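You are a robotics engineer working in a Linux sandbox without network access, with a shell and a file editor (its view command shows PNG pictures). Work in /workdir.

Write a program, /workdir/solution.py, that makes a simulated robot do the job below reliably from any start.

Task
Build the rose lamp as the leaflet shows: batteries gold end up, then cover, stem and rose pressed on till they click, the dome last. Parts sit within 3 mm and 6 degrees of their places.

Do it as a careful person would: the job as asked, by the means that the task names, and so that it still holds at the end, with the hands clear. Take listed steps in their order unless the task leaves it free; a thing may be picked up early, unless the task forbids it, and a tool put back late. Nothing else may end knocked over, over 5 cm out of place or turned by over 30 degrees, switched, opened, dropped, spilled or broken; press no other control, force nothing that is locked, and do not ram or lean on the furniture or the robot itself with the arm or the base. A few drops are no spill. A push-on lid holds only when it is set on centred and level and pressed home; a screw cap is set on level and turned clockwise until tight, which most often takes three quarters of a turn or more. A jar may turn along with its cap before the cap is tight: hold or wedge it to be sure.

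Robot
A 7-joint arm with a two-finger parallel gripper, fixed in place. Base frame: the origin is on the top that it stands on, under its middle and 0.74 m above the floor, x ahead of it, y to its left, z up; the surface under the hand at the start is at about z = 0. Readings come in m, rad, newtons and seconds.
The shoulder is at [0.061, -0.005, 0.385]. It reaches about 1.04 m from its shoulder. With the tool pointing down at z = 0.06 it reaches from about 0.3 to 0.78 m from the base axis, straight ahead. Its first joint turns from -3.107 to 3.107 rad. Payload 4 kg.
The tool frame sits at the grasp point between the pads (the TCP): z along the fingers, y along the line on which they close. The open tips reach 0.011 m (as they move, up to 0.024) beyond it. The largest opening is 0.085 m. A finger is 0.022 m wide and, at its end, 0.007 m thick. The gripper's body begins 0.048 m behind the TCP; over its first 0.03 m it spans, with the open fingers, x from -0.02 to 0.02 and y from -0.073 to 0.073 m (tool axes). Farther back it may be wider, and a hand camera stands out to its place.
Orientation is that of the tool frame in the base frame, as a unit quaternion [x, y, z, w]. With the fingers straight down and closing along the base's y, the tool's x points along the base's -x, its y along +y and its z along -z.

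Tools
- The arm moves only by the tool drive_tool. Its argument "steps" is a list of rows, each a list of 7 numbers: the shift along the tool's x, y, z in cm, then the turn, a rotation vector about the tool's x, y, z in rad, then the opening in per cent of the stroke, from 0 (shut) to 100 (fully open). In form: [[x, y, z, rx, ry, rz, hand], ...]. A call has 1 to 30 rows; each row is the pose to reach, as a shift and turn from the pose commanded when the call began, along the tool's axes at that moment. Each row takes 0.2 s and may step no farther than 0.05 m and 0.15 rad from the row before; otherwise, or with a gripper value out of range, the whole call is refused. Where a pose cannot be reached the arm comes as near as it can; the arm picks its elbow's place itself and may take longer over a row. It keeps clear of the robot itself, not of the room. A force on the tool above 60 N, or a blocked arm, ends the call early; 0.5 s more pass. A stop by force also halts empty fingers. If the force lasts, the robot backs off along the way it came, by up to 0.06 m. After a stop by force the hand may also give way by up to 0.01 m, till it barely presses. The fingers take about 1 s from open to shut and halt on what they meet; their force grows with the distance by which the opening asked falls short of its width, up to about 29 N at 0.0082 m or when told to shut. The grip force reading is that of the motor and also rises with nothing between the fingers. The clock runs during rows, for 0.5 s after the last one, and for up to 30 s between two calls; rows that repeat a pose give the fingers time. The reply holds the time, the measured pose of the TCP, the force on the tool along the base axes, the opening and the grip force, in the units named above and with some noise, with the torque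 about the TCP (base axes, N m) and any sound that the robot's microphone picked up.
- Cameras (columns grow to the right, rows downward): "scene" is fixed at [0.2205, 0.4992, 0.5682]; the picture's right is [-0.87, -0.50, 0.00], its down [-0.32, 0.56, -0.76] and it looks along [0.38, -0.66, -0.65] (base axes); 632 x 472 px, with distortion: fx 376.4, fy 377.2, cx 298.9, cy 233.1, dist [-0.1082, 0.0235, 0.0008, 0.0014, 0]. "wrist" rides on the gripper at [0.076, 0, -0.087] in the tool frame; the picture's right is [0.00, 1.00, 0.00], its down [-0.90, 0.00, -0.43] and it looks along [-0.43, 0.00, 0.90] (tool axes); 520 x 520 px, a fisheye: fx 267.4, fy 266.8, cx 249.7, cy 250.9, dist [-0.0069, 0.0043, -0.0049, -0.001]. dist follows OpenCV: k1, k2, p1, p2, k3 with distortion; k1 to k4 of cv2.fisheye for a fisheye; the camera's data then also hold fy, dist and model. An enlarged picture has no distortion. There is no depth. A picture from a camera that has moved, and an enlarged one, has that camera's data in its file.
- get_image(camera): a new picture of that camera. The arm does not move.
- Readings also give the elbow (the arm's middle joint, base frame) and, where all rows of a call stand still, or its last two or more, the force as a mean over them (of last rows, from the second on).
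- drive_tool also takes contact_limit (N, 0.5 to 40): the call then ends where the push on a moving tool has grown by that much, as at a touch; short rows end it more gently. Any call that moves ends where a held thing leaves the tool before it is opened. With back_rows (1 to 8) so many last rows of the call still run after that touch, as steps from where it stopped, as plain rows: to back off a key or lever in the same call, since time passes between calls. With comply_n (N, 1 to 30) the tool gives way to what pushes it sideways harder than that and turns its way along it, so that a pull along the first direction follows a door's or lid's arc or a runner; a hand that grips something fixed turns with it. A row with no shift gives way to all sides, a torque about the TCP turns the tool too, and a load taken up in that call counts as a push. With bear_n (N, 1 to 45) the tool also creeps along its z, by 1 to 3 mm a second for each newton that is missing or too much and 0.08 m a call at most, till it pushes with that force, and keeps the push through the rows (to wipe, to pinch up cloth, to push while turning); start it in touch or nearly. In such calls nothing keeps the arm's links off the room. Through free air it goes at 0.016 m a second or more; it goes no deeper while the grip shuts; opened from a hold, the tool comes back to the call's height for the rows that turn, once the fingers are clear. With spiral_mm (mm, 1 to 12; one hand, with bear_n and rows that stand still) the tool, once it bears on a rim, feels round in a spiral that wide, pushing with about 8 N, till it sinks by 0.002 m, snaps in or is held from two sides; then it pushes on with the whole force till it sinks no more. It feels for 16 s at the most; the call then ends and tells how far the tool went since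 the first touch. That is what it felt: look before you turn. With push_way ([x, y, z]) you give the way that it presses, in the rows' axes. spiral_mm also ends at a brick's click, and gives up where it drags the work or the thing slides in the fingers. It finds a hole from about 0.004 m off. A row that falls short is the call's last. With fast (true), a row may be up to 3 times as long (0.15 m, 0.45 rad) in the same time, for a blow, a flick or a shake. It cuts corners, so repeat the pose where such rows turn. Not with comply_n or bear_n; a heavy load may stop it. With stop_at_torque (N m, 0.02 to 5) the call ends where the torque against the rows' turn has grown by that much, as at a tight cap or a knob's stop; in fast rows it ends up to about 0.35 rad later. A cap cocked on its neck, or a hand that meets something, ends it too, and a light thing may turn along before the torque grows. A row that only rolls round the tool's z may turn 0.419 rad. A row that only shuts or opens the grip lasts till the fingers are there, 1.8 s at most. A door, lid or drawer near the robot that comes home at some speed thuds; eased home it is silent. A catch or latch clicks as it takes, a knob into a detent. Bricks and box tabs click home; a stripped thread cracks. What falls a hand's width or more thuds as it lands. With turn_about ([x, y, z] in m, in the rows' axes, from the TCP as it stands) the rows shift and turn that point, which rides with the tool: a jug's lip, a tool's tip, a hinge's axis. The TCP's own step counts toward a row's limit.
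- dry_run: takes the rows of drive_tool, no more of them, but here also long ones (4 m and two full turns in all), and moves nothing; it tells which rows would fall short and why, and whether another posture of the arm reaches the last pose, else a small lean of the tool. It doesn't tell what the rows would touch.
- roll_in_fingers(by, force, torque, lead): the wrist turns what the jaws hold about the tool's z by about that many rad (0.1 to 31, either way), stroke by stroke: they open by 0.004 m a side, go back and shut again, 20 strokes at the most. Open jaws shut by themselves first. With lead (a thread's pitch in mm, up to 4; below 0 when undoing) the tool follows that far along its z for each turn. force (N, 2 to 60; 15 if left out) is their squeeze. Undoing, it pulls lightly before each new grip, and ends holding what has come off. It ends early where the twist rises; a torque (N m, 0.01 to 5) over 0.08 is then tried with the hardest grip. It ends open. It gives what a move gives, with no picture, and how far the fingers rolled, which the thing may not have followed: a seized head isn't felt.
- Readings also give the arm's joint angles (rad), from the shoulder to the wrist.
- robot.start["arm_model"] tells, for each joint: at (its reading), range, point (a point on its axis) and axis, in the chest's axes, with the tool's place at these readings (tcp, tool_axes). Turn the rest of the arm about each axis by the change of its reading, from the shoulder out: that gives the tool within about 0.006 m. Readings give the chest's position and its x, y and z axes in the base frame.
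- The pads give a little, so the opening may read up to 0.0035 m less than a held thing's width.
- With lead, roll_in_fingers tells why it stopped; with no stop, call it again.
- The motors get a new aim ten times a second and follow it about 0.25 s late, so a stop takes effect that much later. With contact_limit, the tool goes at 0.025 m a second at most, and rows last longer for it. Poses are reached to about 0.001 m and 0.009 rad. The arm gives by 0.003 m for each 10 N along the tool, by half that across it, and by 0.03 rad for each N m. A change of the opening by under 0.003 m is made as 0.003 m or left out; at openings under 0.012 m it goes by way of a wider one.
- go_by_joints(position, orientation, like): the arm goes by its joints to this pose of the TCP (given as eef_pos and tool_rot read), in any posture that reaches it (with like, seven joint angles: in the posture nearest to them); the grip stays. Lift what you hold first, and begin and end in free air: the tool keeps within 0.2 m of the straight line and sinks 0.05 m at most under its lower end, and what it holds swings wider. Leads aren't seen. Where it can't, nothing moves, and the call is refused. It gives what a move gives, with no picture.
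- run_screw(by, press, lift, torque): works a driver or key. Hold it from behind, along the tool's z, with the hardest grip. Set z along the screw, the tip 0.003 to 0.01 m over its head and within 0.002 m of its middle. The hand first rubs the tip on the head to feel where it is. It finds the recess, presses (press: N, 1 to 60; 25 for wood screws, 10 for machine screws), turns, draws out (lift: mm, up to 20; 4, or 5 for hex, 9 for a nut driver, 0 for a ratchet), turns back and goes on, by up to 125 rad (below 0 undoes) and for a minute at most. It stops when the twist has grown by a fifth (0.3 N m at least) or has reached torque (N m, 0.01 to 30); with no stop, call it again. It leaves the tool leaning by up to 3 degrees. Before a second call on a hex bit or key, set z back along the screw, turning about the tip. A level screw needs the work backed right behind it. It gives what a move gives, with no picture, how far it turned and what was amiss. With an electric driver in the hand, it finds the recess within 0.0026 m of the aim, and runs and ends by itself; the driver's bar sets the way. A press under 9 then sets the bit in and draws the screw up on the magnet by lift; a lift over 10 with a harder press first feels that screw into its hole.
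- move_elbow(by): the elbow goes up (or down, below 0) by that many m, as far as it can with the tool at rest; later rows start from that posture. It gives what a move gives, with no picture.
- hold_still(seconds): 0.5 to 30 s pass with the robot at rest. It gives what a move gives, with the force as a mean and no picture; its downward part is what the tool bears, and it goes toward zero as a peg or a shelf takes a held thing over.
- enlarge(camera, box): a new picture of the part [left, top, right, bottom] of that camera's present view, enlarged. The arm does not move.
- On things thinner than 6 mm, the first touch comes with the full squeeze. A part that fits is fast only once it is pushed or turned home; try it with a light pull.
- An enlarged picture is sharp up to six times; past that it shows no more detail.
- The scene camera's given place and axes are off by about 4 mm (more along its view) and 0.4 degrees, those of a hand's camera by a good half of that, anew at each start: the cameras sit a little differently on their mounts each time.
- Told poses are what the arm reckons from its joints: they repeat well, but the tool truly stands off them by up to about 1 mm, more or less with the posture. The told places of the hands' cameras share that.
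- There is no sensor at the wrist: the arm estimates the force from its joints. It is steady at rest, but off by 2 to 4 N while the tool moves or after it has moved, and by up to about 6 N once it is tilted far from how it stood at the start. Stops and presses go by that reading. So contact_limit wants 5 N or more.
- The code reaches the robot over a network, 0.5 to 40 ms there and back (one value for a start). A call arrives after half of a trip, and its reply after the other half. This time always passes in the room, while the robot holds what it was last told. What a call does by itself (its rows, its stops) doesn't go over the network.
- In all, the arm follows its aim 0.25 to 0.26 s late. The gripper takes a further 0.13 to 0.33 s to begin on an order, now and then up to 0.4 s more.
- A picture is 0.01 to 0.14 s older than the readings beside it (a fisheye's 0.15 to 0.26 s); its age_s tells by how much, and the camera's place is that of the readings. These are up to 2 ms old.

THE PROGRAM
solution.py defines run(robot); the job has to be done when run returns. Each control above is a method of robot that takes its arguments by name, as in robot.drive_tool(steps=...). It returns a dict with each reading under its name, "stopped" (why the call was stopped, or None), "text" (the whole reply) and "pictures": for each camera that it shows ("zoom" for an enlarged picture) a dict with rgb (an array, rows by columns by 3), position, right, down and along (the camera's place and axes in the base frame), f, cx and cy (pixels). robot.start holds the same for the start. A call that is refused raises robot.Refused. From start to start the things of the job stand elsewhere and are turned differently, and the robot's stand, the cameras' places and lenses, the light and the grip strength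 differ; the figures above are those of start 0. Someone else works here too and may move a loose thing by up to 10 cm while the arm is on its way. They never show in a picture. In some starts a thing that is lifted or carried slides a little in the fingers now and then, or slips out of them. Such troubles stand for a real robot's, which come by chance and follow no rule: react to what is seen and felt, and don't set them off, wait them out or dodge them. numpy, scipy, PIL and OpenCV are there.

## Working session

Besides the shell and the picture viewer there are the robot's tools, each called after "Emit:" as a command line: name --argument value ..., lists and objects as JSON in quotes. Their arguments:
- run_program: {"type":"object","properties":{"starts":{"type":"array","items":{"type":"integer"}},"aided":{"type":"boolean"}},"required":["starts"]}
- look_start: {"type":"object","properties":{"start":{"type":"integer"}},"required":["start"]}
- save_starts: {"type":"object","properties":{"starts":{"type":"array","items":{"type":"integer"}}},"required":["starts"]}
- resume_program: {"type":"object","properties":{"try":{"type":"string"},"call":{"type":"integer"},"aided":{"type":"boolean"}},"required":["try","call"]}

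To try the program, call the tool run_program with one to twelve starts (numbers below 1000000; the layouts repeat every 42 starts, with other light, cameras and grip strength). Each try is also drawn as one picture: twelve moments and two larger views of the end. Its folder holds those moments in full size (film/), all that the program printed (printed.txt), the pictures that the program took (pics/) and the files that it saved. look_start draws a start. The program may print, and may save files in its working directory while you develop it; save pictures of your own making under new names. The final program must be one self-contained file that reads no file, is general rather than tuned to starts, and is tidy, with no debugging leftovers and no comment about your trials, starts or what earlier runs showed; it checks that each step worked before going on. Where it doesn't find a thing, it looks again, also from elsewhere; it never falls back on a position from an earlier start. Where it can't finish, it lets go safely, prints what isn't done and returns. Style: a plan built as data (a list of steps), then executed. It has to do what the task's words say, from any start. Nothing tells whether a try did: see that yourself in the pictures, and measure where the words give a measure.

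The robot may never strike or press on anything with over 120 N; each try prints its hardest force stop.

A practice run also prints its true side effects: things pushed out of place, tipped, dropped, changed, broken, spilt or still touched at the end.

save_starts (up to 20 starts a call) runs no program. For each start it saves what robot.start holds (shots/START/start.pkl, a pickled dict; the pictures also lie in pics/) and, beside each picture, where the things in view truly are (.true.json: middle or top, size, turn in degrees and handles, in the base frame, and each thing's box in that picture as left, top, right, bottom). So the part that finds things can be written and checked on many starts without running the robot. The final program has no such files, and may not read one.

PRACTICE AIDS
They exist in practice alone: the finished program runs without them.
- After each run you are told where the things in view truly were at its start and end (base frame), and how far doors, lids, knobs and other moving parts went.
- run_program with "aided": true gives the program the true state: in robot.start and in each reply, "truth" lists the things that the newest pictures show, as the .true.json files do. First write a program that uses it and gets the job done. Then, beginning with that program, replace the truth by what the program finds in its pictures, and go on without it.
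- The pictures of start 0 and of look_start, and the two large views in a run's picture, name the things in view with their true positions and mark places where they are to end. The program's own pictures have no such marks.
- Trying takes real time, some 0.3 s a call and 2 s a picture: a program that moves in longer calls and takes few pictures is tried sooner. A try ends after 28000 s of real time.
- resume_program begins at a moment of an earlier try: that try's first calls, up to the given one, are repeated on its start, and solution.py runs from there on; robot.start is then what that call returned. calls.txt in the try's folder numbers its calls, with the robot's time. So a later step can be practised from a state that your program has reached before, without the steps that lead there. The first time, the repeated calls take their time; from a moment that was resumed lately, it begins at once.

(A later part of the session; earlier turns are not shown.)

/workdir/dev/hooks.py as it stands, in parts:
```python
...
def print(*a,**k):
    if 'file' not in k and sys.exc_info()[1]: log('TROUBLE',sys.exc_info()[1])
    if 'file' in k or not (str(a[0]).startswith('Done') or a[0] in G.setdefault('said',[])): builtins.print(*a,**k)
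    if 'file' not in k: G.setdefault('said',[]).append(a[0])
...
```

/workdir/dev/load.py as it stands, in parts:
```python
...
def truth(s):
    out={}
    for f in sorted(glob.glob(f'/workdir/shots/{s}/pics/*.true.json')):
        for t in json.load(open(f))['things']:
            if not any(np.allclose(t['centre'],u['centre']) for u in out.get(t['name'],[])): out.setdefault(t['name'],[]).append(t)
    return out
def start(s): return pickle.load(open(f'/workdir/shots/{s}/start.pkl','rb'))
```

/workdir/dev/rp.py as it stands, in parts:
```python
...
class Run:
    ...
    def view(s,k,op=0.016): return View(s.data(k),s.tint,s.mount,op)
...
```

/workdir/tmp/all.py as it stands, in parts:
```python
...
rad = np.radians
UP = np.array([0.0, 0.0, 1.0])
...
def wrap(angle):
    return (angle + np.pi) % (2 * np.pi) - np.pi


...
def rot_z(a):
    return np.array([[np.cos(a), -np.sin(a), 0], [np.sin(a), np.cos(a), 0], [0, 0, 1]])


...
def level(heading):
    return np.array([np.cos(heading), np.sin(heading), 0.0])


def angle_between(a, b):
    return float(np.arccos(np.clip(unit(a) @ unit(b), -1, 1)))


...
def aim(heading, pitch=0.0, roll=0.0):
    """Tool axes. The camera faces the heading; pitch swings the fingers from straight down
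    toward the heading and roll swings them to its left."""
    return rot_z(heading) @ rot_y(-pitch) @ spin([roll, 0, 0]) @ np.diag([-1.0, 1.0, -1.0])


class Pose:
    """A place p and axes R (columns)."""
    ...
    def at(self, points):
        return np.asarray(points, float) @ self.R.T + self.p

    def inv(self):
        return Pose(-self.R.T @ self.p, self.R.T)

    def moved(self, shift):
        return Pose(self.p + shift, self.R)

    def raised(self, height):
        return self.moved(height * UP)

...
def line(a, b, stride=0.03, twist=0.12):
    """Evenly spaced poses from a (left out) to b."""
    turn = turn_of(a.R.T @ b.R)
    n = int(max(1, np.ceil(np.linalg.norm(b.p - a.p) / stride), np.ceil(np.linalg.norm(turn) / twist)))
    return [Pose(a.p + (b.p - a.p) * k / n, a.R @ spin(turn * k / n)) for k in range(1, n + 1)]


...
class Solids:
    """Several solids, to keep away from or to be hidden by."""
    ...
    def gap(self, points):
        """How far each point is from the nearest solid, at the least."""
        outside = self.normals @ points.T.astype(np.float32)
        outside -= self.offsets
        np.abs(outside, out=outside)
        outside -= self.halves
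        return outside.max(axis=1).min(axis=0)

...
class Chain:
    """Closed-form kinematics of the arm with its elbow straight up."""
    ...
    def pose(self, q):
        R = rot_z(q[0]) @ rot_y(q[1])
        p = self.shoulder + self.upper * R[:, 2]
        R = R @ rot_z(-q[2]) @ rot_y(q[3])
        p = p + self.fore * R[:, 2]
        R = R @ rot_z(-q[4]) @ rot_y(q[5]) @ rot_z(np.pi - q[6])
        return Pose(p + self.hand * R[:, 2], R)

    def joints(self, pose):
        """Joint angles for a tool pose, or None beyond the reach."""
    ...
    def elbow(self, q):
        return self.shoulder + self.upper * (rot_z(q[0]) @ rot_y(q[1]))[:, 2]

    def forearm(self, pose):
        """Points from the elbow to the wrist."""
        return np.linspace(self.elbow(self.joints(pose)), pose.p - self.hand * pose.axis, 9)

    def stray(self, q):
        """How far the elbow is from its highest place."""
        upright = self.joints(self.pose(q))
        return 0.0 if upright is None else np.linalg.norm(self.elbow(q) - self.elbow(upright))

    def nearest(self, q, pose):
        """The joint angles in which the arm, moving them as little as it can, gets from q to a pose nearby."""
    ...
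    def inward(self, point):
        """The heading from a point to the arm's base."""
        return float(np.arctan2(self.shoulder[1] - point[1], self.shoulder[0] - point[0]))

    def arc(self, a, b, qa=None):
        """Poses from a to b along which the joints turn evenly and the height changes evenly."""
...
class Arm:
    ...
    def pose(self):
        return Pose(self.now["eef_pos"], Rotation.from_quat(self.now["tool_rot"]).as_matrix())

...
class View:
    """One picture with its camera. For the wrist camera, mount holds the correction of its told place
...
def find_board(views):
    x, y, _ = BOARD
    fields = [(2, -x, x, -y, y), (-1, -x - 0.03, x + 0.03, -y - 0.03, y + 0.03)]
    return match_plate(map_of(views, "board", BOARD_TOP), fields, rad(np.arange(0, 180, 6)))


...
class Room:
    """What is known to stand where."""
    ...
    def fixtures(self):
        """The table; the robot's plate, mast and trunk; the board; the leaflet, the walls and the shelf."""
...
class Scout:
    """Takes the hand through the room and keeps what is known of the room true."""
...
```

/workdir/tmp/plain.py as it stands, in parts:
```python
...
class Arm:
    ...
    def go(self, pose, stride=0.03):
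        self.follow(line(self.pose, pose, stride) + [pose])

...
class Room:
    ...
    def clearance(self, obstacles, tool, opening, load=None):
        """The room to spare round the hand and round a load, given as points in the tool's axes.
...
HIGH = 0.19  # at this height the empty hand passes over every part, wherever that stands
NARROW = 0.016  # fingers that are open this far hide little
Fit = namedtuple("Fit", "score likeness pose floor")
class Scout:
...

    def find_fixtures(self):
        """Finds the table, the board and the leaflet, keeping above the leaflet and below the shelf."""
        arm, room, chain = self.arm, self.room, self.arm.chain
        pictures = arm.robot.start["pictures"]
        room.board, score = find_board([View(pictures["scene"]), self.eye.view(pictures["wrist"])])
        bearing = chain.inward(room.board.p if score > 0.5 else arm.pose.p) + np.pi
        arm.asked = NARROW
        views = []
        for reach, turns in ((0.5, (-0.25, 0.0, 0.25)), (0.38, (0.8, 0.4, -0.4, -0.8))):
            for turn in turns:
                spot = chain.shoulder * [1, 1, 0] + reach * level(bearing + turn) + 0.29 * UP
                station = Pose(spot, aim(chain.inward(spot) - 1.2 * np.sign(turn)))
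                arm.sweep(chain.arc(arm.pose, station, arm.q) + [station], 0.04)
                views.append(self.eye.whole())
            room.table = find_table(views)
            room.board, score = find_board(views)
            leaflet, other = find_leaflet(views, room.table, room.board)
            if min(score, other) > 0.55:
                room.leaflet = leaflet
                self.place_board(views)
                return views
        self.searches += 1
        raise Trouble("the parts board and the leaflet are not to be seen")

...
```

View /workdir/tmp/bat064.png

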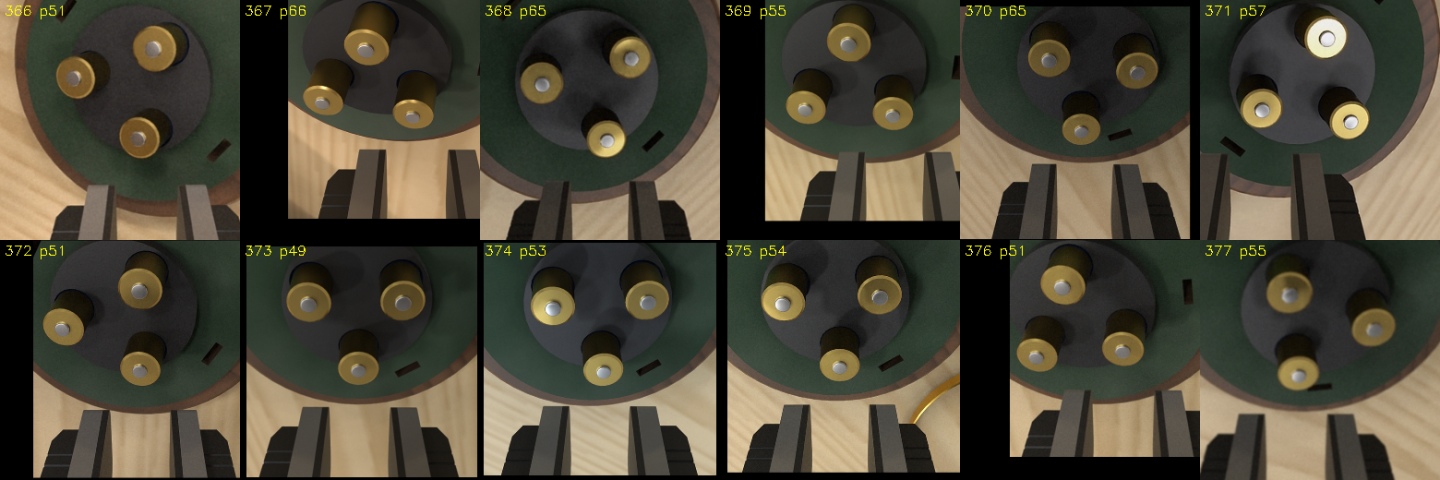

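View /workdir/runs/064_start373/film.png

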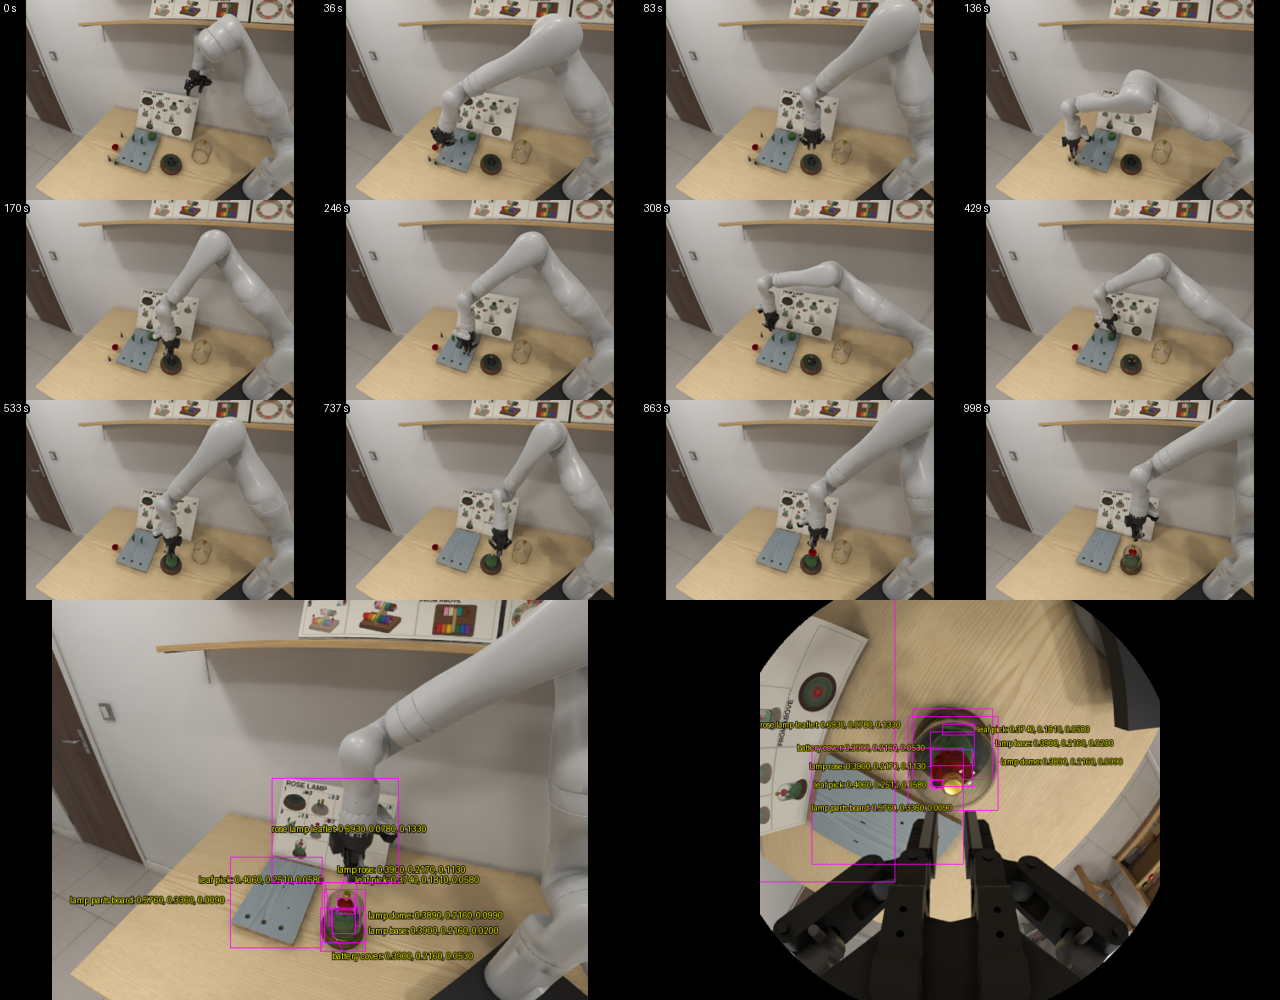

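Emit:
save_starts --starts '[373,331]'

```text
shots/373: start.pkl, pics/000_scene.true.json, pics/000_wrist.true.json
shots/331: start.pkl, pics/000_scene.true.json, pics/000_wrist.true.json
```

```bash
cd /workdir/dev && cat > t373.py <<'E'
from rp import *
room=Run('064_start373').room(); print('leaflet',room.leaflet.p,np.degrees(room.leaflet.yaw),'board',room.board.p)
class R: pass
for s in (373,331):
    r=R(); r.start=start(s); sc=Scout(r); arm=sc.arm; chain=arm.chain; pictures=r.start['pictures']
    b,score=find_board([View(pictures['scene']),sc.eye.view(pictures['wrist'])])
    print(s,'q',arm.q,'p',arm.pose.p,'board',b.p,score,'stray',chain.stray(arm.q),'elbow',r.start['elbow'])
    bearing=chain.inward(b.p if score>0.5 else arm.pose.p)+np.pi
    spot=chain.shoulder*[1,1,0]+0.5*level(bearing-0.25)+0.29*UP; st=Pose(spot,aim(chain.inward(spot)+1.2))
    print('bearing',np.degrees(wrap(bearing)),'station',spot)
    for p in chain.arc(arm.pose,st,arm.q)[::3]+[st]:
        f=chain.forearm(p); print(p.p,'gap',Solids(room.fixtures()[-1:]).gap(f).min().round(3),room.leaflet.inv().at(f[0]),room.leaflet.inv().at(f[-1]))
E
python3 t373.py
```

```text
leaflet [0.63 0.15 0.  ] -135.0 board [0.575 0.34  0.   ]
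373 q [ 0.684  0.764  1.381  1.468 -0.749  1.517 -2.463] p [ 0.5428 -0.014   0.3528] board [0.57  0.335 0.   ] 0.84458274 stray 0.21221359926577835 elbow [0.2959, 0.1791, 0.6841]
bearing 33.29942053718425 station [0.5328 0.1626 0.29  ]
[ 0.5283 -0.0108  0.3511] gap 0.013 [ 0.3867 -0.1684  0.7665] [0.1826 0.046  0.6606]
[ 0.5243 -0.0049  0.3462] gap 0.011 [ 0.3787 -0.1633  0.7621] [0.1722 0.0483 0.6552]
[0.5209 0.0023 0.3412] gap 0.014 [ 0.3709 -0.1599  0.758 ] [0.1614 0.0479 0.6494]
[0.5182 0.0109 0.3363] gap 0.018 [ 0.3632 -0.158   0.7544] [0.1502 0.045  0.6435]
[0.5164 0.0208 0.3313] gap 0.024 [ 0.3558 -0.1576  0.7512] [0.1389 0.0397 0.6377]
[0.5156 0.0321 0.3264] gap 0.031 [ 0.3487 -0.1586  0.7485] [0.1275 0.0321 0.6322]
[0.5157 0.0448 0.3214] gap 0.039 [ 0.3419 -0.161   0.7464] [0.1162 0.0225 0.6271]
[0.5168 0.059  0.3164] gap 0.047 [ 0.3355 -0.1647  0.7447] [0.1052 0.0109 0.6223]
[0.5187 0.0747 0.3115] gap 0.053 [ 0.3297 -0.1695  0.7436] [ 0.0947 -0.0026  0.6179]
[0.5214 0.0921 0.3065] gap 0.064 [ 0.3243 -0.1753  0.7429] [ 0.085  -0.0176  0.6137]
[0.5246 0.1112 0.3016] gap 0.075 [ 0.3196 -0.182   0.7427] [ 0.0761 -0.0341  0.6097]
[0.5282 0.1321 0.2966] gap 0.089 [ 0.3155 -0.1894  0.7428] [ 0.0682 -0.052   0.6056]
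[0.5317 0.1547 0.2917] gap 0.102 [ 0.312  -0.1975  0.7432] [ 0.0617 -0.071   0.6011]
[0.5328 0.1626 0.29  ] gap 0.106 [ 0.311  -0.2003  0.7434] [ 0.0598 -0.0776  0.5995]
331 q [-0.002  0.428 -0.611  1.874  0.3    0.93   2.391] p [0.4132 0.1709 0.2741] board [0.575 0.335 0.   ] 0.8634943 stray 0.07615260077142812 elbow [0.231, -0.0072, 0.7689]
bearing 33.05123260878383 station [0.5335 0.1604 0.29  ]
[0.4282 0.1712 0.2753] gap 0.159 [ 0.3617 -0.2424  0.7752] [ 0.127  -0.1558  0.5848]
[0.4536 0.1685 0.279 ] gap 0.144 [ 0.3472 -0.2304  0.7675] [ 0.1081 -0.1324  0.5884]
[0.4798 0.1654 0.2827] gap 0.13 [ 0.3341 -0.2189  0.7595] [ 0.091  -0.1107  0.5921]
[0.5065 0.1625 0.2863] gap 0.115 [ 0.3223 -0.2084  0.7514] [ 0.0753 -0.0915  0.5958]
[0.5335 0.1604 0.29  ] gap 0.105 [ 0.3115 -0.1993  0.7434] [ 0.0608 -0.0756  0.5995]
[0.5335 0.1604 0.29  ] gap 0.105 [ 0.3115 -0.1993  0.7434] [ 0.0608 -0.0756  0.5995]
```

Emit:
save_starts --starts '[354,355,356,357,358,359,360,361,362,363,364,365,366,367,368,369,370,371,372,374]'

```text
shots/354: start.pkl, pics/000_scene.true.json, pics/000_wrist.true.json
shots/355: start.pkl, pics/000_scene.true.json, pics/000_wrist.true.json
shots/356: start.pkl, pics/000_scene.true.json, pics/000_wrist.true.json
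shots/357: start.pkl, pics/000_scene.true.json, pics/000_wrist.true.json
shots/358: start.pkl, pics/000_scene.true.json, pics/000_wrist.true.json
shots/359: start.pkl, pics/000_scene.true.json, pics/000_wrist.true.json
shots/360: start.pkl, pics/000_scene.true.json, pics/000_wrist.true.json
shots/361: start.pkl, pics/000_scene.true.json, pics/000_wrist.true.json
shots/362: start.pkl, pics/000_scene.true.json, pics/000_wrist.true.json
shots/363: start.pkl, pics/000_scene.true.json, pics/000_wrist.true.json
shots/364: start.pkl, pics/000_scene.true.json, pics/000_wrist.true.json
shots/365: start.pkl, pics/000_scene.true.json, pics/000_wrist.true.json
shots/366: start.pkl, pics/000_scene.true.json, pics/000_wrist.true.json
shots/367: start.pkl, pics/000_scene.true.json, pics/000_wrist.true.json
shots/368: start.pkl, pics/000_scene.true.json, pics/000_wrist.true.json
shots/369: start.pkl, pics/000_scene.true.json, pics/000_wrist.true.json
shots/370: start.pkl, pics/000_scene.true.json, pics/000_wrist.true.json
shots/371: start.pkl, pics/000_scene.true.json, pics/000_wrist.true.json
shots/372: start.pkl, pics/000_scene.true.json, pics/000_wrist.true.json
shots/374: start.pkl, pics/000_scene.true.json, pics/000_wrist.true.json
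```

```bash
cd /workdir/dev && ls ../shots | wc -l && cat > tfirst.py <<'E'
from rp import *
def leaflet(s):
    for k in [s]+[int(x) for x in os.listdir('/workdir/shots') if x.isdigit() and int(x)%42==s%42]:
        T=truth(k)
        if 'rose lamp leaflet' in T:
            t=T['rose lamp leaflet'][0]; R=rot_z(rad(t['yaw'])); return Pose(np.array(t['centre'])*[1,1,0]-0.096*R[:,1],R)
def gap(chain,obs,q):
    p=chain.pose(q); return obs.gap(np.linspace(chain.elbow(q),p.p-chain.hand*p.axis,15)).min()
def sim(chain,obs,q,path,leeway):
    g=[gap(chain,obs,q)]
    for k,pose in enumerate(path):
        q=chain.nearest(chain.nearest(q,pose),pose); g.append(gap(chain,obs,q))
        if leeway and k+1<len(path) and chain.stray(q)>leeway:
            u=chain.joints(pose)
            if u is not None:
                q=u.copy(); g.append(gap(chain,obs,q))
    return q,min(g)
rows=[]
for s in sorted(int(x) for x in os.listdir('/workdir/shots') if x.isdigit()):
    L=leaflet(s)
    if L is None: continue
    st=start(s); chain=Chain(st); room=Room(chain); room.leaflet=L; room.board=L@Pose([-0.069,-0.165,0]); obs=Solids(room.fixtures()[-1:]); rest=Solids(room.fixtures()[2:3]+room.fixtures()[5:8])
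    q=np.array(st['joint angles']); pose=Pose(st['eef_pos'],Rotation.from_quat(st['tool_rot']).as_matrix())
    bearing=chain.inward(room.board.p)+np.pi; spot=chain.shoulder*[1,1,0]+0.5*level(bearing-0.25)+0.29*UP; station=Pose(spot,aim(chain.inward(spot)+1.2))
    out=np.linalg.norm((pose.p-chain.shoulder)[:2]); res=[]
    for z,r in ((9,9),(0.29,0.42),(0.29,0.45),(9,0.42),(0.29,0.38)):
        goal=pose.raised(min(0,z-pose.p[2])).moved(max(0,out-r)*level(chain.inward(pose.p)))
        q1,g1=sim(chain,obs,q,line(pose,goal,0.01),0); _,g2=sim(chain,obs,q1,chain.arc(goal,station,q1),0.04); res.append(min(g1,g2))
    rows.append((res[0],s,gap(chain,obs,q),out,pose.p[2],chain.stray(q),np.degrees(angle_between(pose.axis,-UP)),res[1:]))
print(len(rows))
for r in sorted(rows)[:14]: print('old %.3f start %d at-start %.3f out %.2f z %.2f stray %.2f lean %.0f'%r[:7],np.round(r[7],3))
A=np.array([r[7] for r in rows]); print(np.sort(A,0)[:5]); print('z',min(r[4] for r in rows),max(r[4] for r in rows),'out',min(r[3] for r in rows),max(r[3] for r in rows),'lean',max(r[6] for r in rows))
E
python3 tfirst.py
```

```text
73
63
old 0.003 start 373 at-start 0.025 out 0.48 z 0.35 stray 0.21 lean 0 [0.025 0.025 0.018 0.025]
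old 0.021 start 1003 at-start 0.044 out 0.45 z 0.29 stray 0.13 lean 0 [0.031 0.022 0.031 0.044]
old 0.028 start 11 at-start 0.034 out 0.40 z 0.34 stray 0.11 lean 0 [0.034 0.034 0.028 0.034]
old 0.030 start 367 at-start 0.042 out 0.48 z 0.32 stray 0.13 lean 0 [0.042 0.042 0.042 0.042]
old 0.032 start 8 at-start 0.046 out 0.49 z 0.28 stray 0.11 lean 0 [0.046 0.043 0.046 0.046]
old 0.033 start 10 at-start 0.033 out 0.50 z 0.31 stray 0.01 lean 0 [0.033 0.033 0.033 0.033]
old 0.034 start 1018 at-start 0.034 out 0.42 z 0.35 stray 0.01 lean 0 [0.034 0.034 0.034 0.034]
old 0.039 start 17 at-start 0.039 out 0.32 z 0.35 stray 0.07 lean 0 [0.039 0.039 0.039 0.039]
old 0.041 start 29 at-start 0.041 out 0.48 z 0.29 stray 0.10 lean 0 [0.041 0.041 0.041 0.041]
old 0.043 start 21 at-start 0.048 out 0.49 z 0.31 stray 0.10 lean 0 [0.048 0.048 0.048 0.048]
old 0.047 start 1006 at-start 0.057 out 0.45 z 0.31 stray 0.13 lean 0 [0.057 0.057 0.057 0.057]
old 0.050 start 5 at-start 0.050 out 0.50 z 0.32 stray 0.01 lean 0 [0.05 0.05 0.05 0.05]
old 0.058 start 360 at-start 0.058 out 0.50 z 0.33 stray 0.02 lean 0 [0.058 0.058 0.058 0.058]
old 0.058 start 1000 at-start 0.064 out 0.50 z 0.27 stray 0.09 lean 0 [0.064 0.064 0.064 0.064]
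[[0.025  0.022  0.0179 0.025 ]
 [0.0314 0.025  0.0284 0.0328]
 [0.0328 0.0328 0.0308 0.0337]
 [0.0337 0.0337 0.0327 0.0341]
 [0.0341 0.0341 0.0337 0.0392]]
z 0.2492 0.3578 out 0.32149183504406453 0.5314671767851707 lean 0.256234088574367
```

```bash
cd /workdir && python3 - <<'E'
p='src/i_scout.py'; s=open(p).read()
old='''    def find_fixtures(self):
'''
new='''    def draw_in(self):
        """Takes the hand down and toward the arm's base, so that the elbow can come up without meeting the shelf."""
        pose, chain = self.arm.pose, self.arm.chain
        pull = max(0, np.linalg.norm((pose.p - chain.shoulder)[:2]) - 0.38)
        self.arm.go(pose.raised(min(0, STATION - pose.p[2])).moved(pull * level(chain.inward(pose.p))))

    def find_fixtures(self):
'''
assert s.count(old)==1; s=s.replace(old,new)
old='''        arm.asked = NARROW
        views = []
'''
new='''        arm.asked = NARROW
        self.draw_in()
        views = []
'''
assert s.count(old)==1; s=s.replace(old,new)
old='''level(bearing + turn) + 0.29 * UP'''
assert s.count(old)==1; s=s.replace(old,'level(bearing + turn) + STATION * UP')
old='''NARROW = 0.016'''
assert s.count(old)==1; s=s.replace(old,'STATION = 0.29  # at this height it passes over the leaflet too, and the wrist stays under the shelf\nNARROW = 0.016')
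open(p,'w').write(s)
E
grep -n "^def line" -A8 src/a_geom.py; ./build.sh; awk 'length>120' solution.py; cat src/*.py > tmp/plain.py; python3 tmp/unused.py; diff tmp/final_063.py solution.py; cd dev; cat > tfirst2.py <<'E'
exec(open('tfirst.py').read().split('rows=[]')[0])
class Fake:
    def __init__(s,st): s.start=st; s.calls=[]
    def drive_tool(s,steps,**k):
        s.calls.append(steps); A=np.array([[0]*7]+steps); assert np.linalg.norm(np.diff(A[:,:3],axis=0),axis=1).max()<=5 and len(steps)<=30
        return dict(s.start,stopped=None)
def g2(chain,obs,q):
    p=chain.pose(q); e=chain.elbow(q); return obs.gap(np.vstack([np.linspace(chain.shoulder,e,9)[3:],np.linspace(e,p.p-chain.hand*p.axis,9)])).min()
out=[]
for s in sorted(int(x) for x in os.listdir('/workdir/shots') if x.isdigit()):
    L=leaflet(s); st=start(s); f=Fake(st); sc=Scout(f); pose,q,chain=sc.arm.pose,sc.arm.q,sc.arm.chain; sc.draw_in()
    if L is None: continue
    room=sc.room; room.leaflet=L; room.board=L@Pose([-0.069,-0.165,0]); F=room.fixtures(); rest=Solids(F[2:3]+F[5:8]); shelf=Solids(F[-1:])
    goal=pose.moved(pose.R@np.array(f.calls[0][-1][:3])/100); a=[g2(chain,rest,q)]; b=[g2(chain,shelf,q)]
    for p in line(pose,goal,0.01): q=chain.nearest(chain.nearest(q,p),p); a.append(g2(chain,rest,q)); b.append(g2(chain,shelf,q))
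    out.append((min(a),a[0],min(b)-b[0],min(b),chain.stray(q),min(np.min(q-chain.low),np.min(chain.high-q)),room.clearance(Solids(F[:8]),goal,0.085),s))
out=np.array(out); print(out[np.argsort(out[:,0])][:4]); print(out[np.argsort(out[:,2])][:4]); print(out.min(0),out.max(0))
E
python3 tfirst2.py
```

```text
114:def line(a, b, stride=0.03, twist=0.12):
115-    """Evenly spaced poses from a (left out) to b."""
116-    turn = turn_of(a.R.T @ b.R)
117-    n = int(max(1, np.ceil(np.linalg.norm(b.p - a.p) / stride), np.ceil(np.linalg.norm(turn) / twist)))
118-    return [Pose(a.p + (b.p - a.p) * k / n, a.R @ spin(turn * k / n)) for k in range(1, n + 1)]
119-
120-
121-def spread(spots, apart):
122-    """Those of the spots that lie this far from all that were taken before them."""
unused def run
no doc __init__ 13
1461a1462
> STATION = 0.29  # at this height it passes over the leaflet too, and the wrist stays under the shelf
1539a1541,1546
>     def draw_in(self):
>         """Takes the hand down and toward the arm's base, so that the elbow can come up without meeting the shelf."""
>         pose, chain = self.arm.pose, self.arm.chain
>         pull = max(0, np.linalg.norm((pose.p - chain.shoulder)[:2]) - 0.38)
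>         self.arm.go(pose.raised(min(0, STATION - pose.p[2])).moved(pull * level(chain.inward(pose.p))))
> 
1546a1554
>         self.draw_in()
1550c1558
<                 spot = chain.shoulder * [1, 1, 0] + reach * level(bearing + turn) + 0.29 * UP
---
>                 spot = chain.shoulder * [1, 1, 0] + reach * level(bearing + turn) + STATION * UP
[[   0.0884    0.0896    0.        0.3828    0.0204    0.5672   -1.      354.    ]
 [   0.0963    0.0963    0.        0.355     0.0109    0.6312    0.1332 1015.    ]
 [   0.0984    0.0984    0.        0.0522    0.095     0.5997    0.1202    8.    ]
 [   0.1045    0.1045    0.        0.043     0.1206    0.5753    0.091  1003.    ]]
[[   0.1058    0.1107   -0.0229    0.3578    0.0105    0.631     0.1659 1019.    ]
 [   0.1937    0.2068   -0.0091    0.4172    0.0731    0.5935    0.2142 1012.    ]
 [   0.119     0.1204   -0.0082    0.3962    0.0113    0.6316    0.1544 1017.    ]
 [   0.1516    0.1571   -0.0059    0.4275    0.0193    0.634     0.169   358.    ]]
[ 0.0884  0.0896 -0.0229  0.0263  0.006   0.3866 -1.      0.    ] [   0.2484    0.2568    0.        0.4275    0.2723    0.634     0.2156 1019.    ]
```

```bash
cd /workdir && cp solution.py tmp/final_065.py && rm -rf tmp/src_065 && cp -r src tmp/src_065
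```

```text
(no output)
```

Emit:
run_program --starts '[373,1003,378,379,380,381,382,383,384,385,386,387]'

```text
start 373: the program ran to its end; ended at 1191 s after 726 calls; force stops 0; side effects: none; picture: runs/067_start373/film.png
truly, at the start (base frame, m): lamp base middle [0.39, 0.217, 0.02], turned -115.0 degrees; battery middle [0.572, 0.538, 0.025], turned -121.0 degrees; battery middle [0.536, 0.51, 0.025], turned -60.0 degrees; battery middle [0.727, 0.419, 0.025], turned -27.0 degrees; leaf pick middle [0.64, 0.357, 0.042], turned -135.0 degrees; leaf pick middle [0.598, 0.315, 0.042], turned -135.0 degrees; lamp dome middle [0.354, 0.023, 0.072], turned 135.0 degrees; battery cover middle [0.615, 0.233, 0.037], turned -135.0 degrees; light stem middle [0.516, 0.332, 0.029], turned -135.0 degrees; lamp rose middle [0.636, 0.485, 0.02], turned 13.0 degrees; rose lamp leaflet middle [0.693, 0.078, 0.133], turned -135.0 degrees
truly, at the end (base frame, m): lamp base middle [0.39, 0.217, 0.02], turned -115.0 degrees; leaf pick middle [0.374, 0.182, 0.058], turned 64.0 degrees; leaf pick middle [0.406, 0.251, 0.058], turned 65.0 degrees; lamp dome middle [0.389, 0.218, 0.099], turned 82.0 degrees; battery cover middle [0.39, 0.217, 0.053], turned 173.0 degrees; lamp rose middle [0.39, 0.217, 0.113], turned 165.0 degrees; lamp parts board middle [0.576, 0.336, 0.009], turned -135.0 degrees; rose lamp leaflet middle [0.693, 0.078, 0.133], turned -135.0 degrees
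Done: put battery 1 in, gold end up
put battery 2 in, gold end up: the battery has slid in the fingers
put battery 2 in, gold end up: the battery has slid in the fingers
put battery 2 in, gold end up: the battery has slid in the fingers
put battery 2 in, gold end up: the battery has slid in the fingers
Done: put battery 2 in, gold end up
Done: put battery 3 in, gold end up
Done: press the cover on
Done: press the stem on
Done: push leaf 1 into its slot
Done: push leaf 2 into its slot
Done: press the rose on
Done: set the dome over it all

start 1003: the program ran to its end; ended at 1024 s after 636 calls; force stops 0; side effects: none; picture: runs/067_start1003/film.png
truly, at the start (base frame, m): lamp base middle [0.39, 0.217, 0.02], turned -115.0 degrees; battery middle [0.572, 0.538, 0.025], turned -121.0 degrees; battery middle [0.536, 0.51, 0.025], turned -60.0 degrees; battery middle [0.727, 0.419, 0.025], turned -27.0 degrees; leaf pick middle [0.64, 0.357, 0.042], turned -135.0 degrees; leaf pick middle [0.598, 0.315, 0.042], turned -135.0 degrees; lamp dome middle [0.354, 0.023, 0.072], turned 135.0 degrees; battery cover middle [0.615, 0.233, 0.037], turned -135.0 degrees; light stem middle [0.516, 0.332, 0.029], turned -135.0 degrees; lamp rose middle [0.636, 0.485, 0.02], turned 13.0 degrees; rose lamp leaflet middle [0.693, 0.078, 0.133], turned -135.0 degrees
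truly, at the end (base frame, m): lamp base middle [0.39, 0.217, 0.02], turned -115.0 degrees; leaf pick middle [0.374, 0.182, 0.058], turned 65.0 degrees; leaf pick middle [0.406, 0.251, 0.058], turned 65.0 degrees; lamp dome middle [0.39, 0.218, 0.099], turned 169.0 degrees; battery cover middle [0.39, 0.217, 0.053], turned 179.0 degrees; light stem middle [0.39, 0.217, 0.082], turned -138.0 degrees; lamp rose middle [0.39, 0.217, 0.113], turned 165.0 degrees; lamp parts board middle [0.576, 0.336, 0.009], turned -135.0 degrees; rose lamp leaflet middle [0.693, 0.078, 0.133], turned -135.0 degrees
Done: put battery 1 in, gold end up
put battery 2 in, gold end up: the battery has slid in the fingers
put battery 2 in, gold end up: the battery has slid in the fingers
Done: put battery 2 in, gold end up
Done: put battery 3 in, gold end up
Done: press the cover on
Done: press the stem on
Done: push leaf 1 into its slot
Done: push leaf 2 into its slot
Done: press the rose on
Done: set the dome over it all

start 378: the program ran to its end; ended at 1333 s after 813 calls; force stops 0; side effects: none; picture: runs/067_start378/film.png
truly, at the start (base frame, m): lamp base middle [0.442, -0.002, 0.02], turned 150.0 degrees; battery middle [0.492, 0.315, 0.025], turned -40.0 degrees; battery middle [0.52, 0.385, 0.025], turned 146.0 degrees; battery middle [0.499, 0.201, 0.029], turned -135.0 degrees; leaf pick middle [0.675, 0.18, 0.042], turned -135.0 degrees; leaf pick middle [0.633, 0.138, 0.042], turned -135.0 degrees; lamp dome middle [0.411, -0.201, 0.072], turned 63.0 degrees; battery cover middle [0.651, 0.056, 0.037], turned -135.0 degrees; light stem middle [0.751, 0.221, 0.006], turned -19.0 degrees; lamp rose middle [0.745, 0.139, 0.038], turned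 5.0 degrees; rose lamp leaflet middle [0.728, -0.099, 0.133], turned -135.0 degrees; lamp parts board middle [0.612, 0.159, 0.009], turned -135.0 degrees
truly, at the end (base frame, m): lamp base middle [0.442, -0.002, 0.02], turned 150.0 degrees; leaf pick middle [0.409, 0.017, 0.058], turned 150.0 degrees; leaf pick middle [0.476, -0.021, 0.058], turned -30.0 degrees; lamp dome middle [0.442, -0.003, 0.099], turned 81.0 degrees; battery cover middle [0.442, -0.002, 0.053], turned -93.0 degrees; lamp rose middle [0.442, -0.002, 0.113], turned -130.0 degrees; lamp parts board middle [0.612, 0.159, 0.009], turned -135.0 degrees; rose lamp leaflet middle [0.728, -0.099, 0.133], turned -135.0 degrees
Done: put battery 1 in, gold end up
Done: put battery 2 in, gold end up
put battery 3 in, gold end up: the part slipped out of the fingers
Done: put battery 3 in, gold end up
Done: press the cover on
press the stem on: the part slipped out of the fingers
Done: press the stem on
Done: push leaf 1 into its slot
Done: push leaf 2 into its slot
Done: press the rose on
Done: set the dome over it all

start 379: the program ran to its end; ended at 1028 s after 628 calls; force stops 0; side effects: none; picture: runs/067_start379/film.png
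truly, at the start (base frame, m): lamp base middle [0.342, 0.183, 0.02], turned -21.0 degrees; battery middle [0.509, 0.471, 0.025], turned 132.0 degrees; battery middle [0.503, 0.342, 0.029], turned -137.0 degrees; battery middle [0.463, 0.304, 0.029], turned -137.0 degrees; leaf pick middle [0.639, 0.276, 0.042], turned -137.0 degrees; leaf pick middle [0.595, 0.235, 0.042], turned -137.0 degrees; lamp dome middle [0.36, -0.036, 0.072], turned 57.0 degrees; battery cover middle [0.609, 0.153, 0.037], turned -137.0 degrees; light stem middle [0.514, 0.256, 0.029], turned -137.0 degrees; lamp rose middle [0.679, 0.352, 0.02], turned -141.0 degrees
truly, at the end (base frame, m): lamp base middle [0.342, 0.184, 0.02], turned -21.0 degrees; leaf pick middle [0.378, 0.17, 0.058], turned 158.0 degrees; leaf pick middle [0.306, 0.197, 0.058], turned -21.0 degrees; lamp dome middle [0.342, 0.184, 0.099], turned 88.0 degrees; battery cover middle [0.342, 0.184, 0.053], turned -147.0 degrees; lamp rose middle [0.342, 0.184, 0.113], turned 84.0 degrees; lamp parts board middle [0.574, 0.257, 0.009], turned -137.0 degrees; rose lamp leaflet middle [0.693, 0.007, 0.133], turned -135.0 degrees
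Done: put battery 1 in, gold end up
Done: put battery 2 in, gold end up
Done: put battery 3 in, gold end up
Done: press the cover on
Done: press the stem on
Done: push leaf 1 into its slot
Done: push leaf 2 into its slot
Done: press the rose on
Done: set the dome over it all

start 380: the program ran to its end; ended at 1001 s after 605 calls; force stops 0; side effects: none; picture: runs/067_start380/film.png
truly, at the start (base frame, m): lamp base middle [0.488, 0.075, 0.02], turned 148.0 degrees; battery middle [0.636, 0.383, 0.025], turned -24.0 degrees; battery middle [0.516, 0.362, 0.025], turned 16.0 degrees; battery middle [0.708, 0.347, 0.025], turned 110.0 degrees; leaf pick middle [0.711, 0.216, 0.042], turned -135.0 degrees; leaf pick middle [0.668, 0.173, 0.042], turned -135.0 degrees; lamp dome middle [0.434, -0.127, 0.072], turned -106.0 degrees; battery cover middle [0.686, 0.092, 0.037], turned -135.0 degrees; light stem middle [0.587, 0.191, 0.029], turned -135.0 degrees; lamp rose middle [0.749, 0.166, 0.038], turned -130.0 degrees; lamp parts board middle [0.647, 0.194, 0.009], turned -135.0 degrees
truly, at the end (base frame, m): lamp base middle [0.489, 0.075, 0.02], turned 148.0 degrees; leaf pick middle [0.521, 0.055, 0.058], turned 148.0 degrees; leaf pick middle [0.456, 0.096, 0.058], turned 149.0 degrees; lamp dome middle [0.489, 0.075, 0.099], turned -76.0 degrees; battery cover middle [0.489, 0.075, 0.053], turned 142.0 degrees; lamp rose middle [0.49, 0.075, 0.113], turned 88.0 degrees; lamp parts board middle [0.647, 0.194, 0.009], turned -135.0 degrees; rose lamp leaflet middle [0.763, -0.063, 0.133], turned -135.0 degrees
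Done: put battery 1 in, gold end up
Done: put battery 2 in, gold end up
Done: put battery 3 in, gold end up
Done: press the cover on
Done: press the stem on
Done: push leaf 1 into its slot
Done: push leaf 2 into its slot
Done: press the rose on
Done: set the dome over it all

start 381: the program ran to its end; ended at 1117 s after 651 calls; force stops 0; side effects: none; picture: runs/067_start381/film.png
truly, at the start (base frame, m): lamp base middle [0.463, 0.155, 0.02], turned -140.0 degrees; battery middle [0.57, 0.433, 0.025], turned 169.0 degrees; battery middle [0.482, 0.438, 0.025], turned -138.0 degrees; battery middle [0.72, 0.371, 0.025], turned 76.0 degrees; leaf pick middle [0.711, 0.286, 0.042], turned -135.0 degrees; leaf pick middle [0.668, 0.244, 0.042], turned -135.0 degrees; lamp dome middle [0.342, -0.043, 0.072], turned -155.0 degrees; battery cover middle [0.686, 0.162, 0.037], turned -135.0 degrees; light stem middle [0.789, 0.316, 0.006], turned 127.0 degrees; lamp rose middle [0.626, 0.21, 0.038], turned 70.0 degrees; rose lamp leaflet middle [0.75, -0.01, 0.133], turned -135.0 degrees; lamp parts board middle [0.647, 0.265, 0.009], turned -135.0 degrees
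truly, at the end (base frame, m): lamp base middle [0.464, 0.154, 0.02], turned -141.0 degrees; leaf pick middle [0.434, 0.13, 0.058], turned 39.0 degrees; leaf pick middle [0.494, 0.179, 0.058], turned 40.0 degrees; lamp dome middle [0.463, 0.155, 0.099], turned -120.0 degrees; battery cover middle [0.464, 0.154, 0.053], turned -35.0 degrees; lamp rose middle [0.464, 0.154, 0.113], turned 10.0 degrees; lamp parts board middle [0.647, 0.265, 0.009], turned -135.0 degrees; rose lamp leaflet middle [0.75, -0.01, 0.133], turned -135.0 degrees
Done: put battery 1 in, gold end up
Done: put battery 2 in, gold end up
Done: put battery 3 in, gold end up
Done: press the cover on
Done: press the stem on
Done: push leaf 1 into its slot
Done: push leaf 2 into its slot
Done: press the rose on
Done: set the dome over it all

start 382: the program ran to its end; ended at 1018 s after 614 calls; force stops 0; side effects: none; picture: runs/067_start382/film.png
truly, at the start (base frame, m): lamp base middle [0.348, -0.142, 0.02], turned -5.0 degrees; battery middle [0.593, -0.013, 0.025], turned 165.0 degrees; battery middle [0.644, -0.039, 0.025], turned -40.0 degrees; battery middle [0.707, -0.136, 0.025], turned -10.0 degrees; leaf pick middle [0.605, -0.3, 0.042], turned -180.0 degrees; leaf pick middle [0.545, -0.3, 0.042], turned 180.0 degrees; lamp dome middle [0.182, -0.286, 0.072], turned -164.0 degrees; battery cover middle [0.5, -0.37, 0.037], turned 180.0 degrees; light stem middle [0.675, -0.237, 0.006], turned 94.0 degrees; lamp rose middle [0.589, -0.375, 0.038], turned 135.0 degrees; rose lamp leaflet middle [0.45, -0.533, 0.133], turned -179.0 degrees
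truly, at the end (base frame, m): lamp base middle [0.348, -0.142, 0.02], turned -5.0 degrees; leaf pick middle [0.386, -0.146, 0.058], turned -4.0 degrees; leaf pick middle [0.31, -0.139, 0.058], turned 175.0 degrees; lamp dome middle [0.347, -0.141, 0.099], turned -122.0 degrees; battery cover middle [0.348, -0.142, 0.053], turned -144.0 degrees; lamp rose middle [0.35, -0.142, 0.114], turned 41.0 degrees; lamp parts board middle [0.545, -0.27, 0.009], turned -180.0 degrees; rose lamp leaflet middle [0.45, -0.533, 0.133], turned -179.0 degrees
Done: put battery 1 in, gold end up
Done: put battery 2 in, gold end up
Done: put battery 3 in, gold end up
press the cover on: the cover has slid in the fingers
Done: press the cover on
Done: press the stem on
Done: push leaf 1 into its slot
Done: push leaf 2 into its slot
Done: press the rose on
Done: set the dome over it all

start 383: the program ran to its end; ended at 1040 s after 626 calls; force stops 0; side effects: none; picture: runs/067_start383/film.png
truly, at the start (base frame, m): lamp base middle [0.342, -0.125, 0.02], turned 48.0 degrees; battery middle [0.776, -0.102, 0.025], turned -161.0 degrees; battery middle [0.704, -0.084, 0.025], turned 58.0 degrees; battery middle [0.628, -0.117, 0.025], turned -89.0 degrees; leaf pick middle [0.705, -0.3, 0.042], turned 180.0 degrees; leaf pick middle [0.645, -0.3, 0.042], turned 180.0 degrees; lamp dome middle [0.31, -0.339, 0.072], turned 177.0 degrees; battery cover middle [0.6, -0.37, 0.037], turned 180.0 degrees; light stem middle [0.6, -0.23, 0.029], turned 180.0 degrees; lamp rose middle [0.778, -0.323, 0.02], turned 17.0 degrees
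truly, at the end (base frame, m): lamp base middle [0.342, -0.125, 0.02], turned 48.0 degrees; leaf pick middle [0.368, -0.096, 0.058], turned 47.0 degrees; leaf pick middle [0.317, -0.154, 0.058], turned 48.0 degrees; lamp dome middle [0.342, -0.124, 0.099], turned -150.0 degrees; battery cover middle [0.342, -0.125, 0.053], turned 92.0 degrees; light stem middle [0.342, -0.125, 0.082], turned -127.0 degrees; lamp rose middle [0.342, -0.125, 0.113], turned -129.0 degrees; lamp parts board middle [0.645, -0.27, 0.009], turned 180.0 degrees
Done: put battery 1 in, gold end up
Done: put battery 2 in, gold end up
Done: put battery 3 in, gold end up
Done: press the cover on
Done: press the stem on
Done: push leaf 1 into its slot
Done: push leaf 2 into its slot
Done: press the rose on
Done: set the dome over it all

start 384: the program ran to its end; ended at 1036 s after 639 calls; force stops 0; side effects: none; picture: runs/067_start384/film.png
truly, at the start (base frame, m): lamp base middle [0.383, 0.169, 0.02], turned -13.0 degrees; battery middle [0.505, 0.424, 0.025], turned 17.0 degrees; battery middle [0.653, 0.447, 0.025], turned 87.0 degrees; battery middle [0.812, 0.329, 0.025], turned -24.0 degrees; leaf pick middle [0.705, 0.276, 0.042], turned -135.0 degrees; leaf pick middle [0.662, 0.234, 0.042], turned -135.0 degrees; lamp dome middle [0.43, -0.076, 0.072], turned 127.0 degrees; battery cover middle [0.68, 0.152, 0.037], turned -135.0 degrees; light stem middle [0.581, 0.251, 0.029], turned -135.0 degrees; lamp rose middle [0.672, 0.329, 0.038], turned -148.0 degrees; lamp parts board middle [0.641, 0.255, 0.009], turned -135.0 degrees; rose lamp leaflet middle [0.773, 0.016, 0.133], turned -136.0 degrees
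truly, at the end (base frame, m): lamp base middle [0.383, 0.169, 0.02], turned -13.0 degrees; leaf pick middle [0.421, 0.16, 0.058], turned 167.0 degrees; leaf pick middle [0.346, 0.178, 0.058], turned 167.0 degrees; lamp dome middle [0.383, 0.17, 0.099], turned 169.0 degrees; battery cover middle [0.383, 0.169, 0.053], turned 153.0 degrees; lamp rose middle [0.383, 0.17, 0.113], turned -15.0 degrees; lamp parts board middle [0.641, 0.255, 0.009], turned -135.0 degrees; rose lamp leaflet middle [0.773, 0.016, 0.133], turned -136.0 degrees
Done: put battery 1 in, gold end up
Done: put battery 2 in, gold end up
put battery 3 in, gold end up: the battery has slid in the fingers
put battery 3 in, gold end up: the battery has slid in the fingers
Done: put battery 3 in, gold end up
Done: press the cover on
Done: press the stem on
Done: push leaf 1 into its slot
Done: push leaf 2 into its slot
Done: press the rose on
Done: set the dome over it all

start 385: the program ran to its end; ended at 1135 s after 656 calls; force stops 0; side effects: none; picture: runs/067_start385/film.png
truly, at the start (base frame, m): lamp base middle [0.216, 0.285, 0.02], turned 172.0 degrees; battery middle [0.166, 0.644, 0.025], turned 55.0 degrees; battery middle [0.231, 0.671, 0.025], turned 102.0 degrees; battery middle [0.313, 0.703, 0.025], turned 10.0 degrees; leaf pick middle [0.35, 0.605, 0.042], turned -90.0 degrees; leaf pick middle [0.35, 0.545, 0.042], turned -90.0 degrees; lamp dome middle [0.374, 0.214, 0.072], turned 90.0 degrees; battery cover middle [0.42, 0.5, 0.037], turned -90.0 degrees; light stem middle [0.421, 0.672, 0.006], turned 166.0 degrees; lamp rose middle [0.303, 0.497, 0.038], turned 4.0 degrees; lamp parts board middle [0.32, 0.545, 0.009], turned -90.0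 degrees
truly, at the end (base frame, m): lamp base middle [0.216, 0.286, 0.02], turned 172.0 degrees; leaf pick middle [0.255, 0.281, 0.058], turned 172.0 degrees; leaf pick middle [0.178, 0.291, 0.058], turned -8.0 degrees; lamp dome middle [0.217, 0.287, 0.099], turned 118.0 degrees; battery cover middle [0.216, 0.286, 0.053], turned -15.0 degrees; light stem middle [0.217, 0.286, 0.082], turned 23.0 degrees; lamp rose middle [0.217, 0.286, 0.113], turned 31.0 degrees; lamp parts board middle [0.32, 0.545, 0.009], turned -90.0 degrees; rose lamp leaflet middle [0.578, 0.472, 0.133], turned -90.0 degrees
Done: put battery 1 in, gold end up
Done: put battery 2 in, gold end up
Done: put battery 3 in, gold end up
Done: press the cover on
Done: press the stem on
Done: push leaf 1 into its slot
Done: push leaf 2 into its slot
Done: press the rose on
Done: set the dome over it all

start 386: the program ran to its end; ended at 994 s after 626 calls; force stops 0; side effects: none; picture: runs/067_start386/film.png
truly, at the start (base frame, m): lamp base middle [0.335, 0.173, 0.02], turned 4.0 degrees; battery middle [0.599, 0.414, 0.025], turned 151.0 degrees; battery middle [0.412, 0.43, 0.025], turned -96.0 degrees; battery middle [0.447, 0.352, 0.025], turned 88.0 degrees; leaf pick middle [0.64, 0.286, 0.042], turned -135.0 degrees; leaf pick middle [0.598, 0.244, 0.042], turned -135.0 degrees; lamp dome middle [0.401, -0.036, 0.072], turned -125.0 degrees; battery cover middle [0.615, 0.163, 0.037], turned -135.0 degrees; light stem middle [0.516, 0.262, 0.029], turned -135.0 degrees; lamp rose middle [0.574, 0.467, 0.02], turned -168.0 degrees; rose lamp leaflet middle [0.693, 0.007, 0.133], turned -135.0 degrees; lamp parts board middle [0.576, 0.265,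 0.009], turned -135.0 degrees
truly, at the end (base frame, m): lamp base middle [0.335, 0.173, 0.02], turned 4.0 degrees; leaf pick middle [0.373, 0.176, 0.058], turned -177.0 degrees; leaf pick middle [0.297, 0.171, 0.058], turned 4.0 degrees; lamp dome middle [0.335, 0.174, 0.099], turned -111.0 degrees; battery cover middle [0.335, 0.173, 0.053], turned -87.0 degrees; light stem middle [0.335, 0.173, 0.082], turned -123.0 degrees; lamp rose middle [0.335, 0.173, 0.113], turned -39.0 degrees; lamp parts board middle [0.576, 0.265, 0.009], turned -135.0 degrees; rose lamp leaflet middle [0.693, 0.007, 0.133], turned -135.0 degrees
Done: put battery 1 in, gold end up
Done: put battery 2 in, gold end up
Done: put battery 3 in, gold end up
Done: press the cover on
Done: press the stem on
Done: push leaf 1 into its slot
Done: push leaf 2 into its slot
Done: press the rose on
Done: set the dome over it all

start 387: the program ran to its end; ended at 1120 s after 668 calls; force stops 0; side effects: none; picture: runs/067_start387/film.png
truly, at the start (base frame, m): lamp base middle [0.485, 0.123, 0.02], turned 41.0 degrees; battery middle [0.557, 0.462, 0.025], turned 34.0 degrees; battery middle [0.631, 0.46, 0.025], turned 106.0 degrees; battery middle [0.518, 0.355, 0.025], turned -102.0 degrees; leaf pick middle [0.711, 0.286, 0.042], turned -135.0 degrees; leaf pick middle [0.668, 0.244, 0.042], turned -135.0 degrees; lamp dome middle [0.377, -0.034, 0.072], turned -155.0 degrees; battery cover middle [0.686, 0.163, 0.037], turned -135.0 degrees; light stem middle [0.723, 0.396, 0.006], turned 96.0 degrees; lamp rose middle [0.771, 0.325, 0.02], turned -47.0 degrees; lamp parts board middle [0.647, 0.265, 0.009], turned -135.0 degrees
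truly, at the end (base frame, m): lamp base middle [0.485, 0.123, 0.02], turned 41.0 degrees; leaf pick middle [0.514, 0.149, 0.058], turned 41.0 degrees; leaf pick middle [0.456, 0.098, 0.058], turned 41.0 degrees; lamp dome middle [0.485, 0.124, 0.099], turned -128.0 degrees; battery cover middle [0.485, 0.123, 0.053], turned 126.0 degrees; lamp rose middle [0.485, 0.123, 0.113], turned 123.0 degrees; lamp parts board middle [0.647, 0.265, 0.009], turned -135.0 degrees; rose lamp leaflet middle [0.763, 0.007, 0.133], turned -135.0 degrees
Done: put battery 1 in, gold end up
Done: put battery 2 in, gold end up
Done: put battery 3 in, gold end up
Done: press the cover on
Done: press the stem on
Done: push leaf 1 into its slot
Done: push leaf 2 into its slot
Done: press the rose on
Done: set the dome over it all
```

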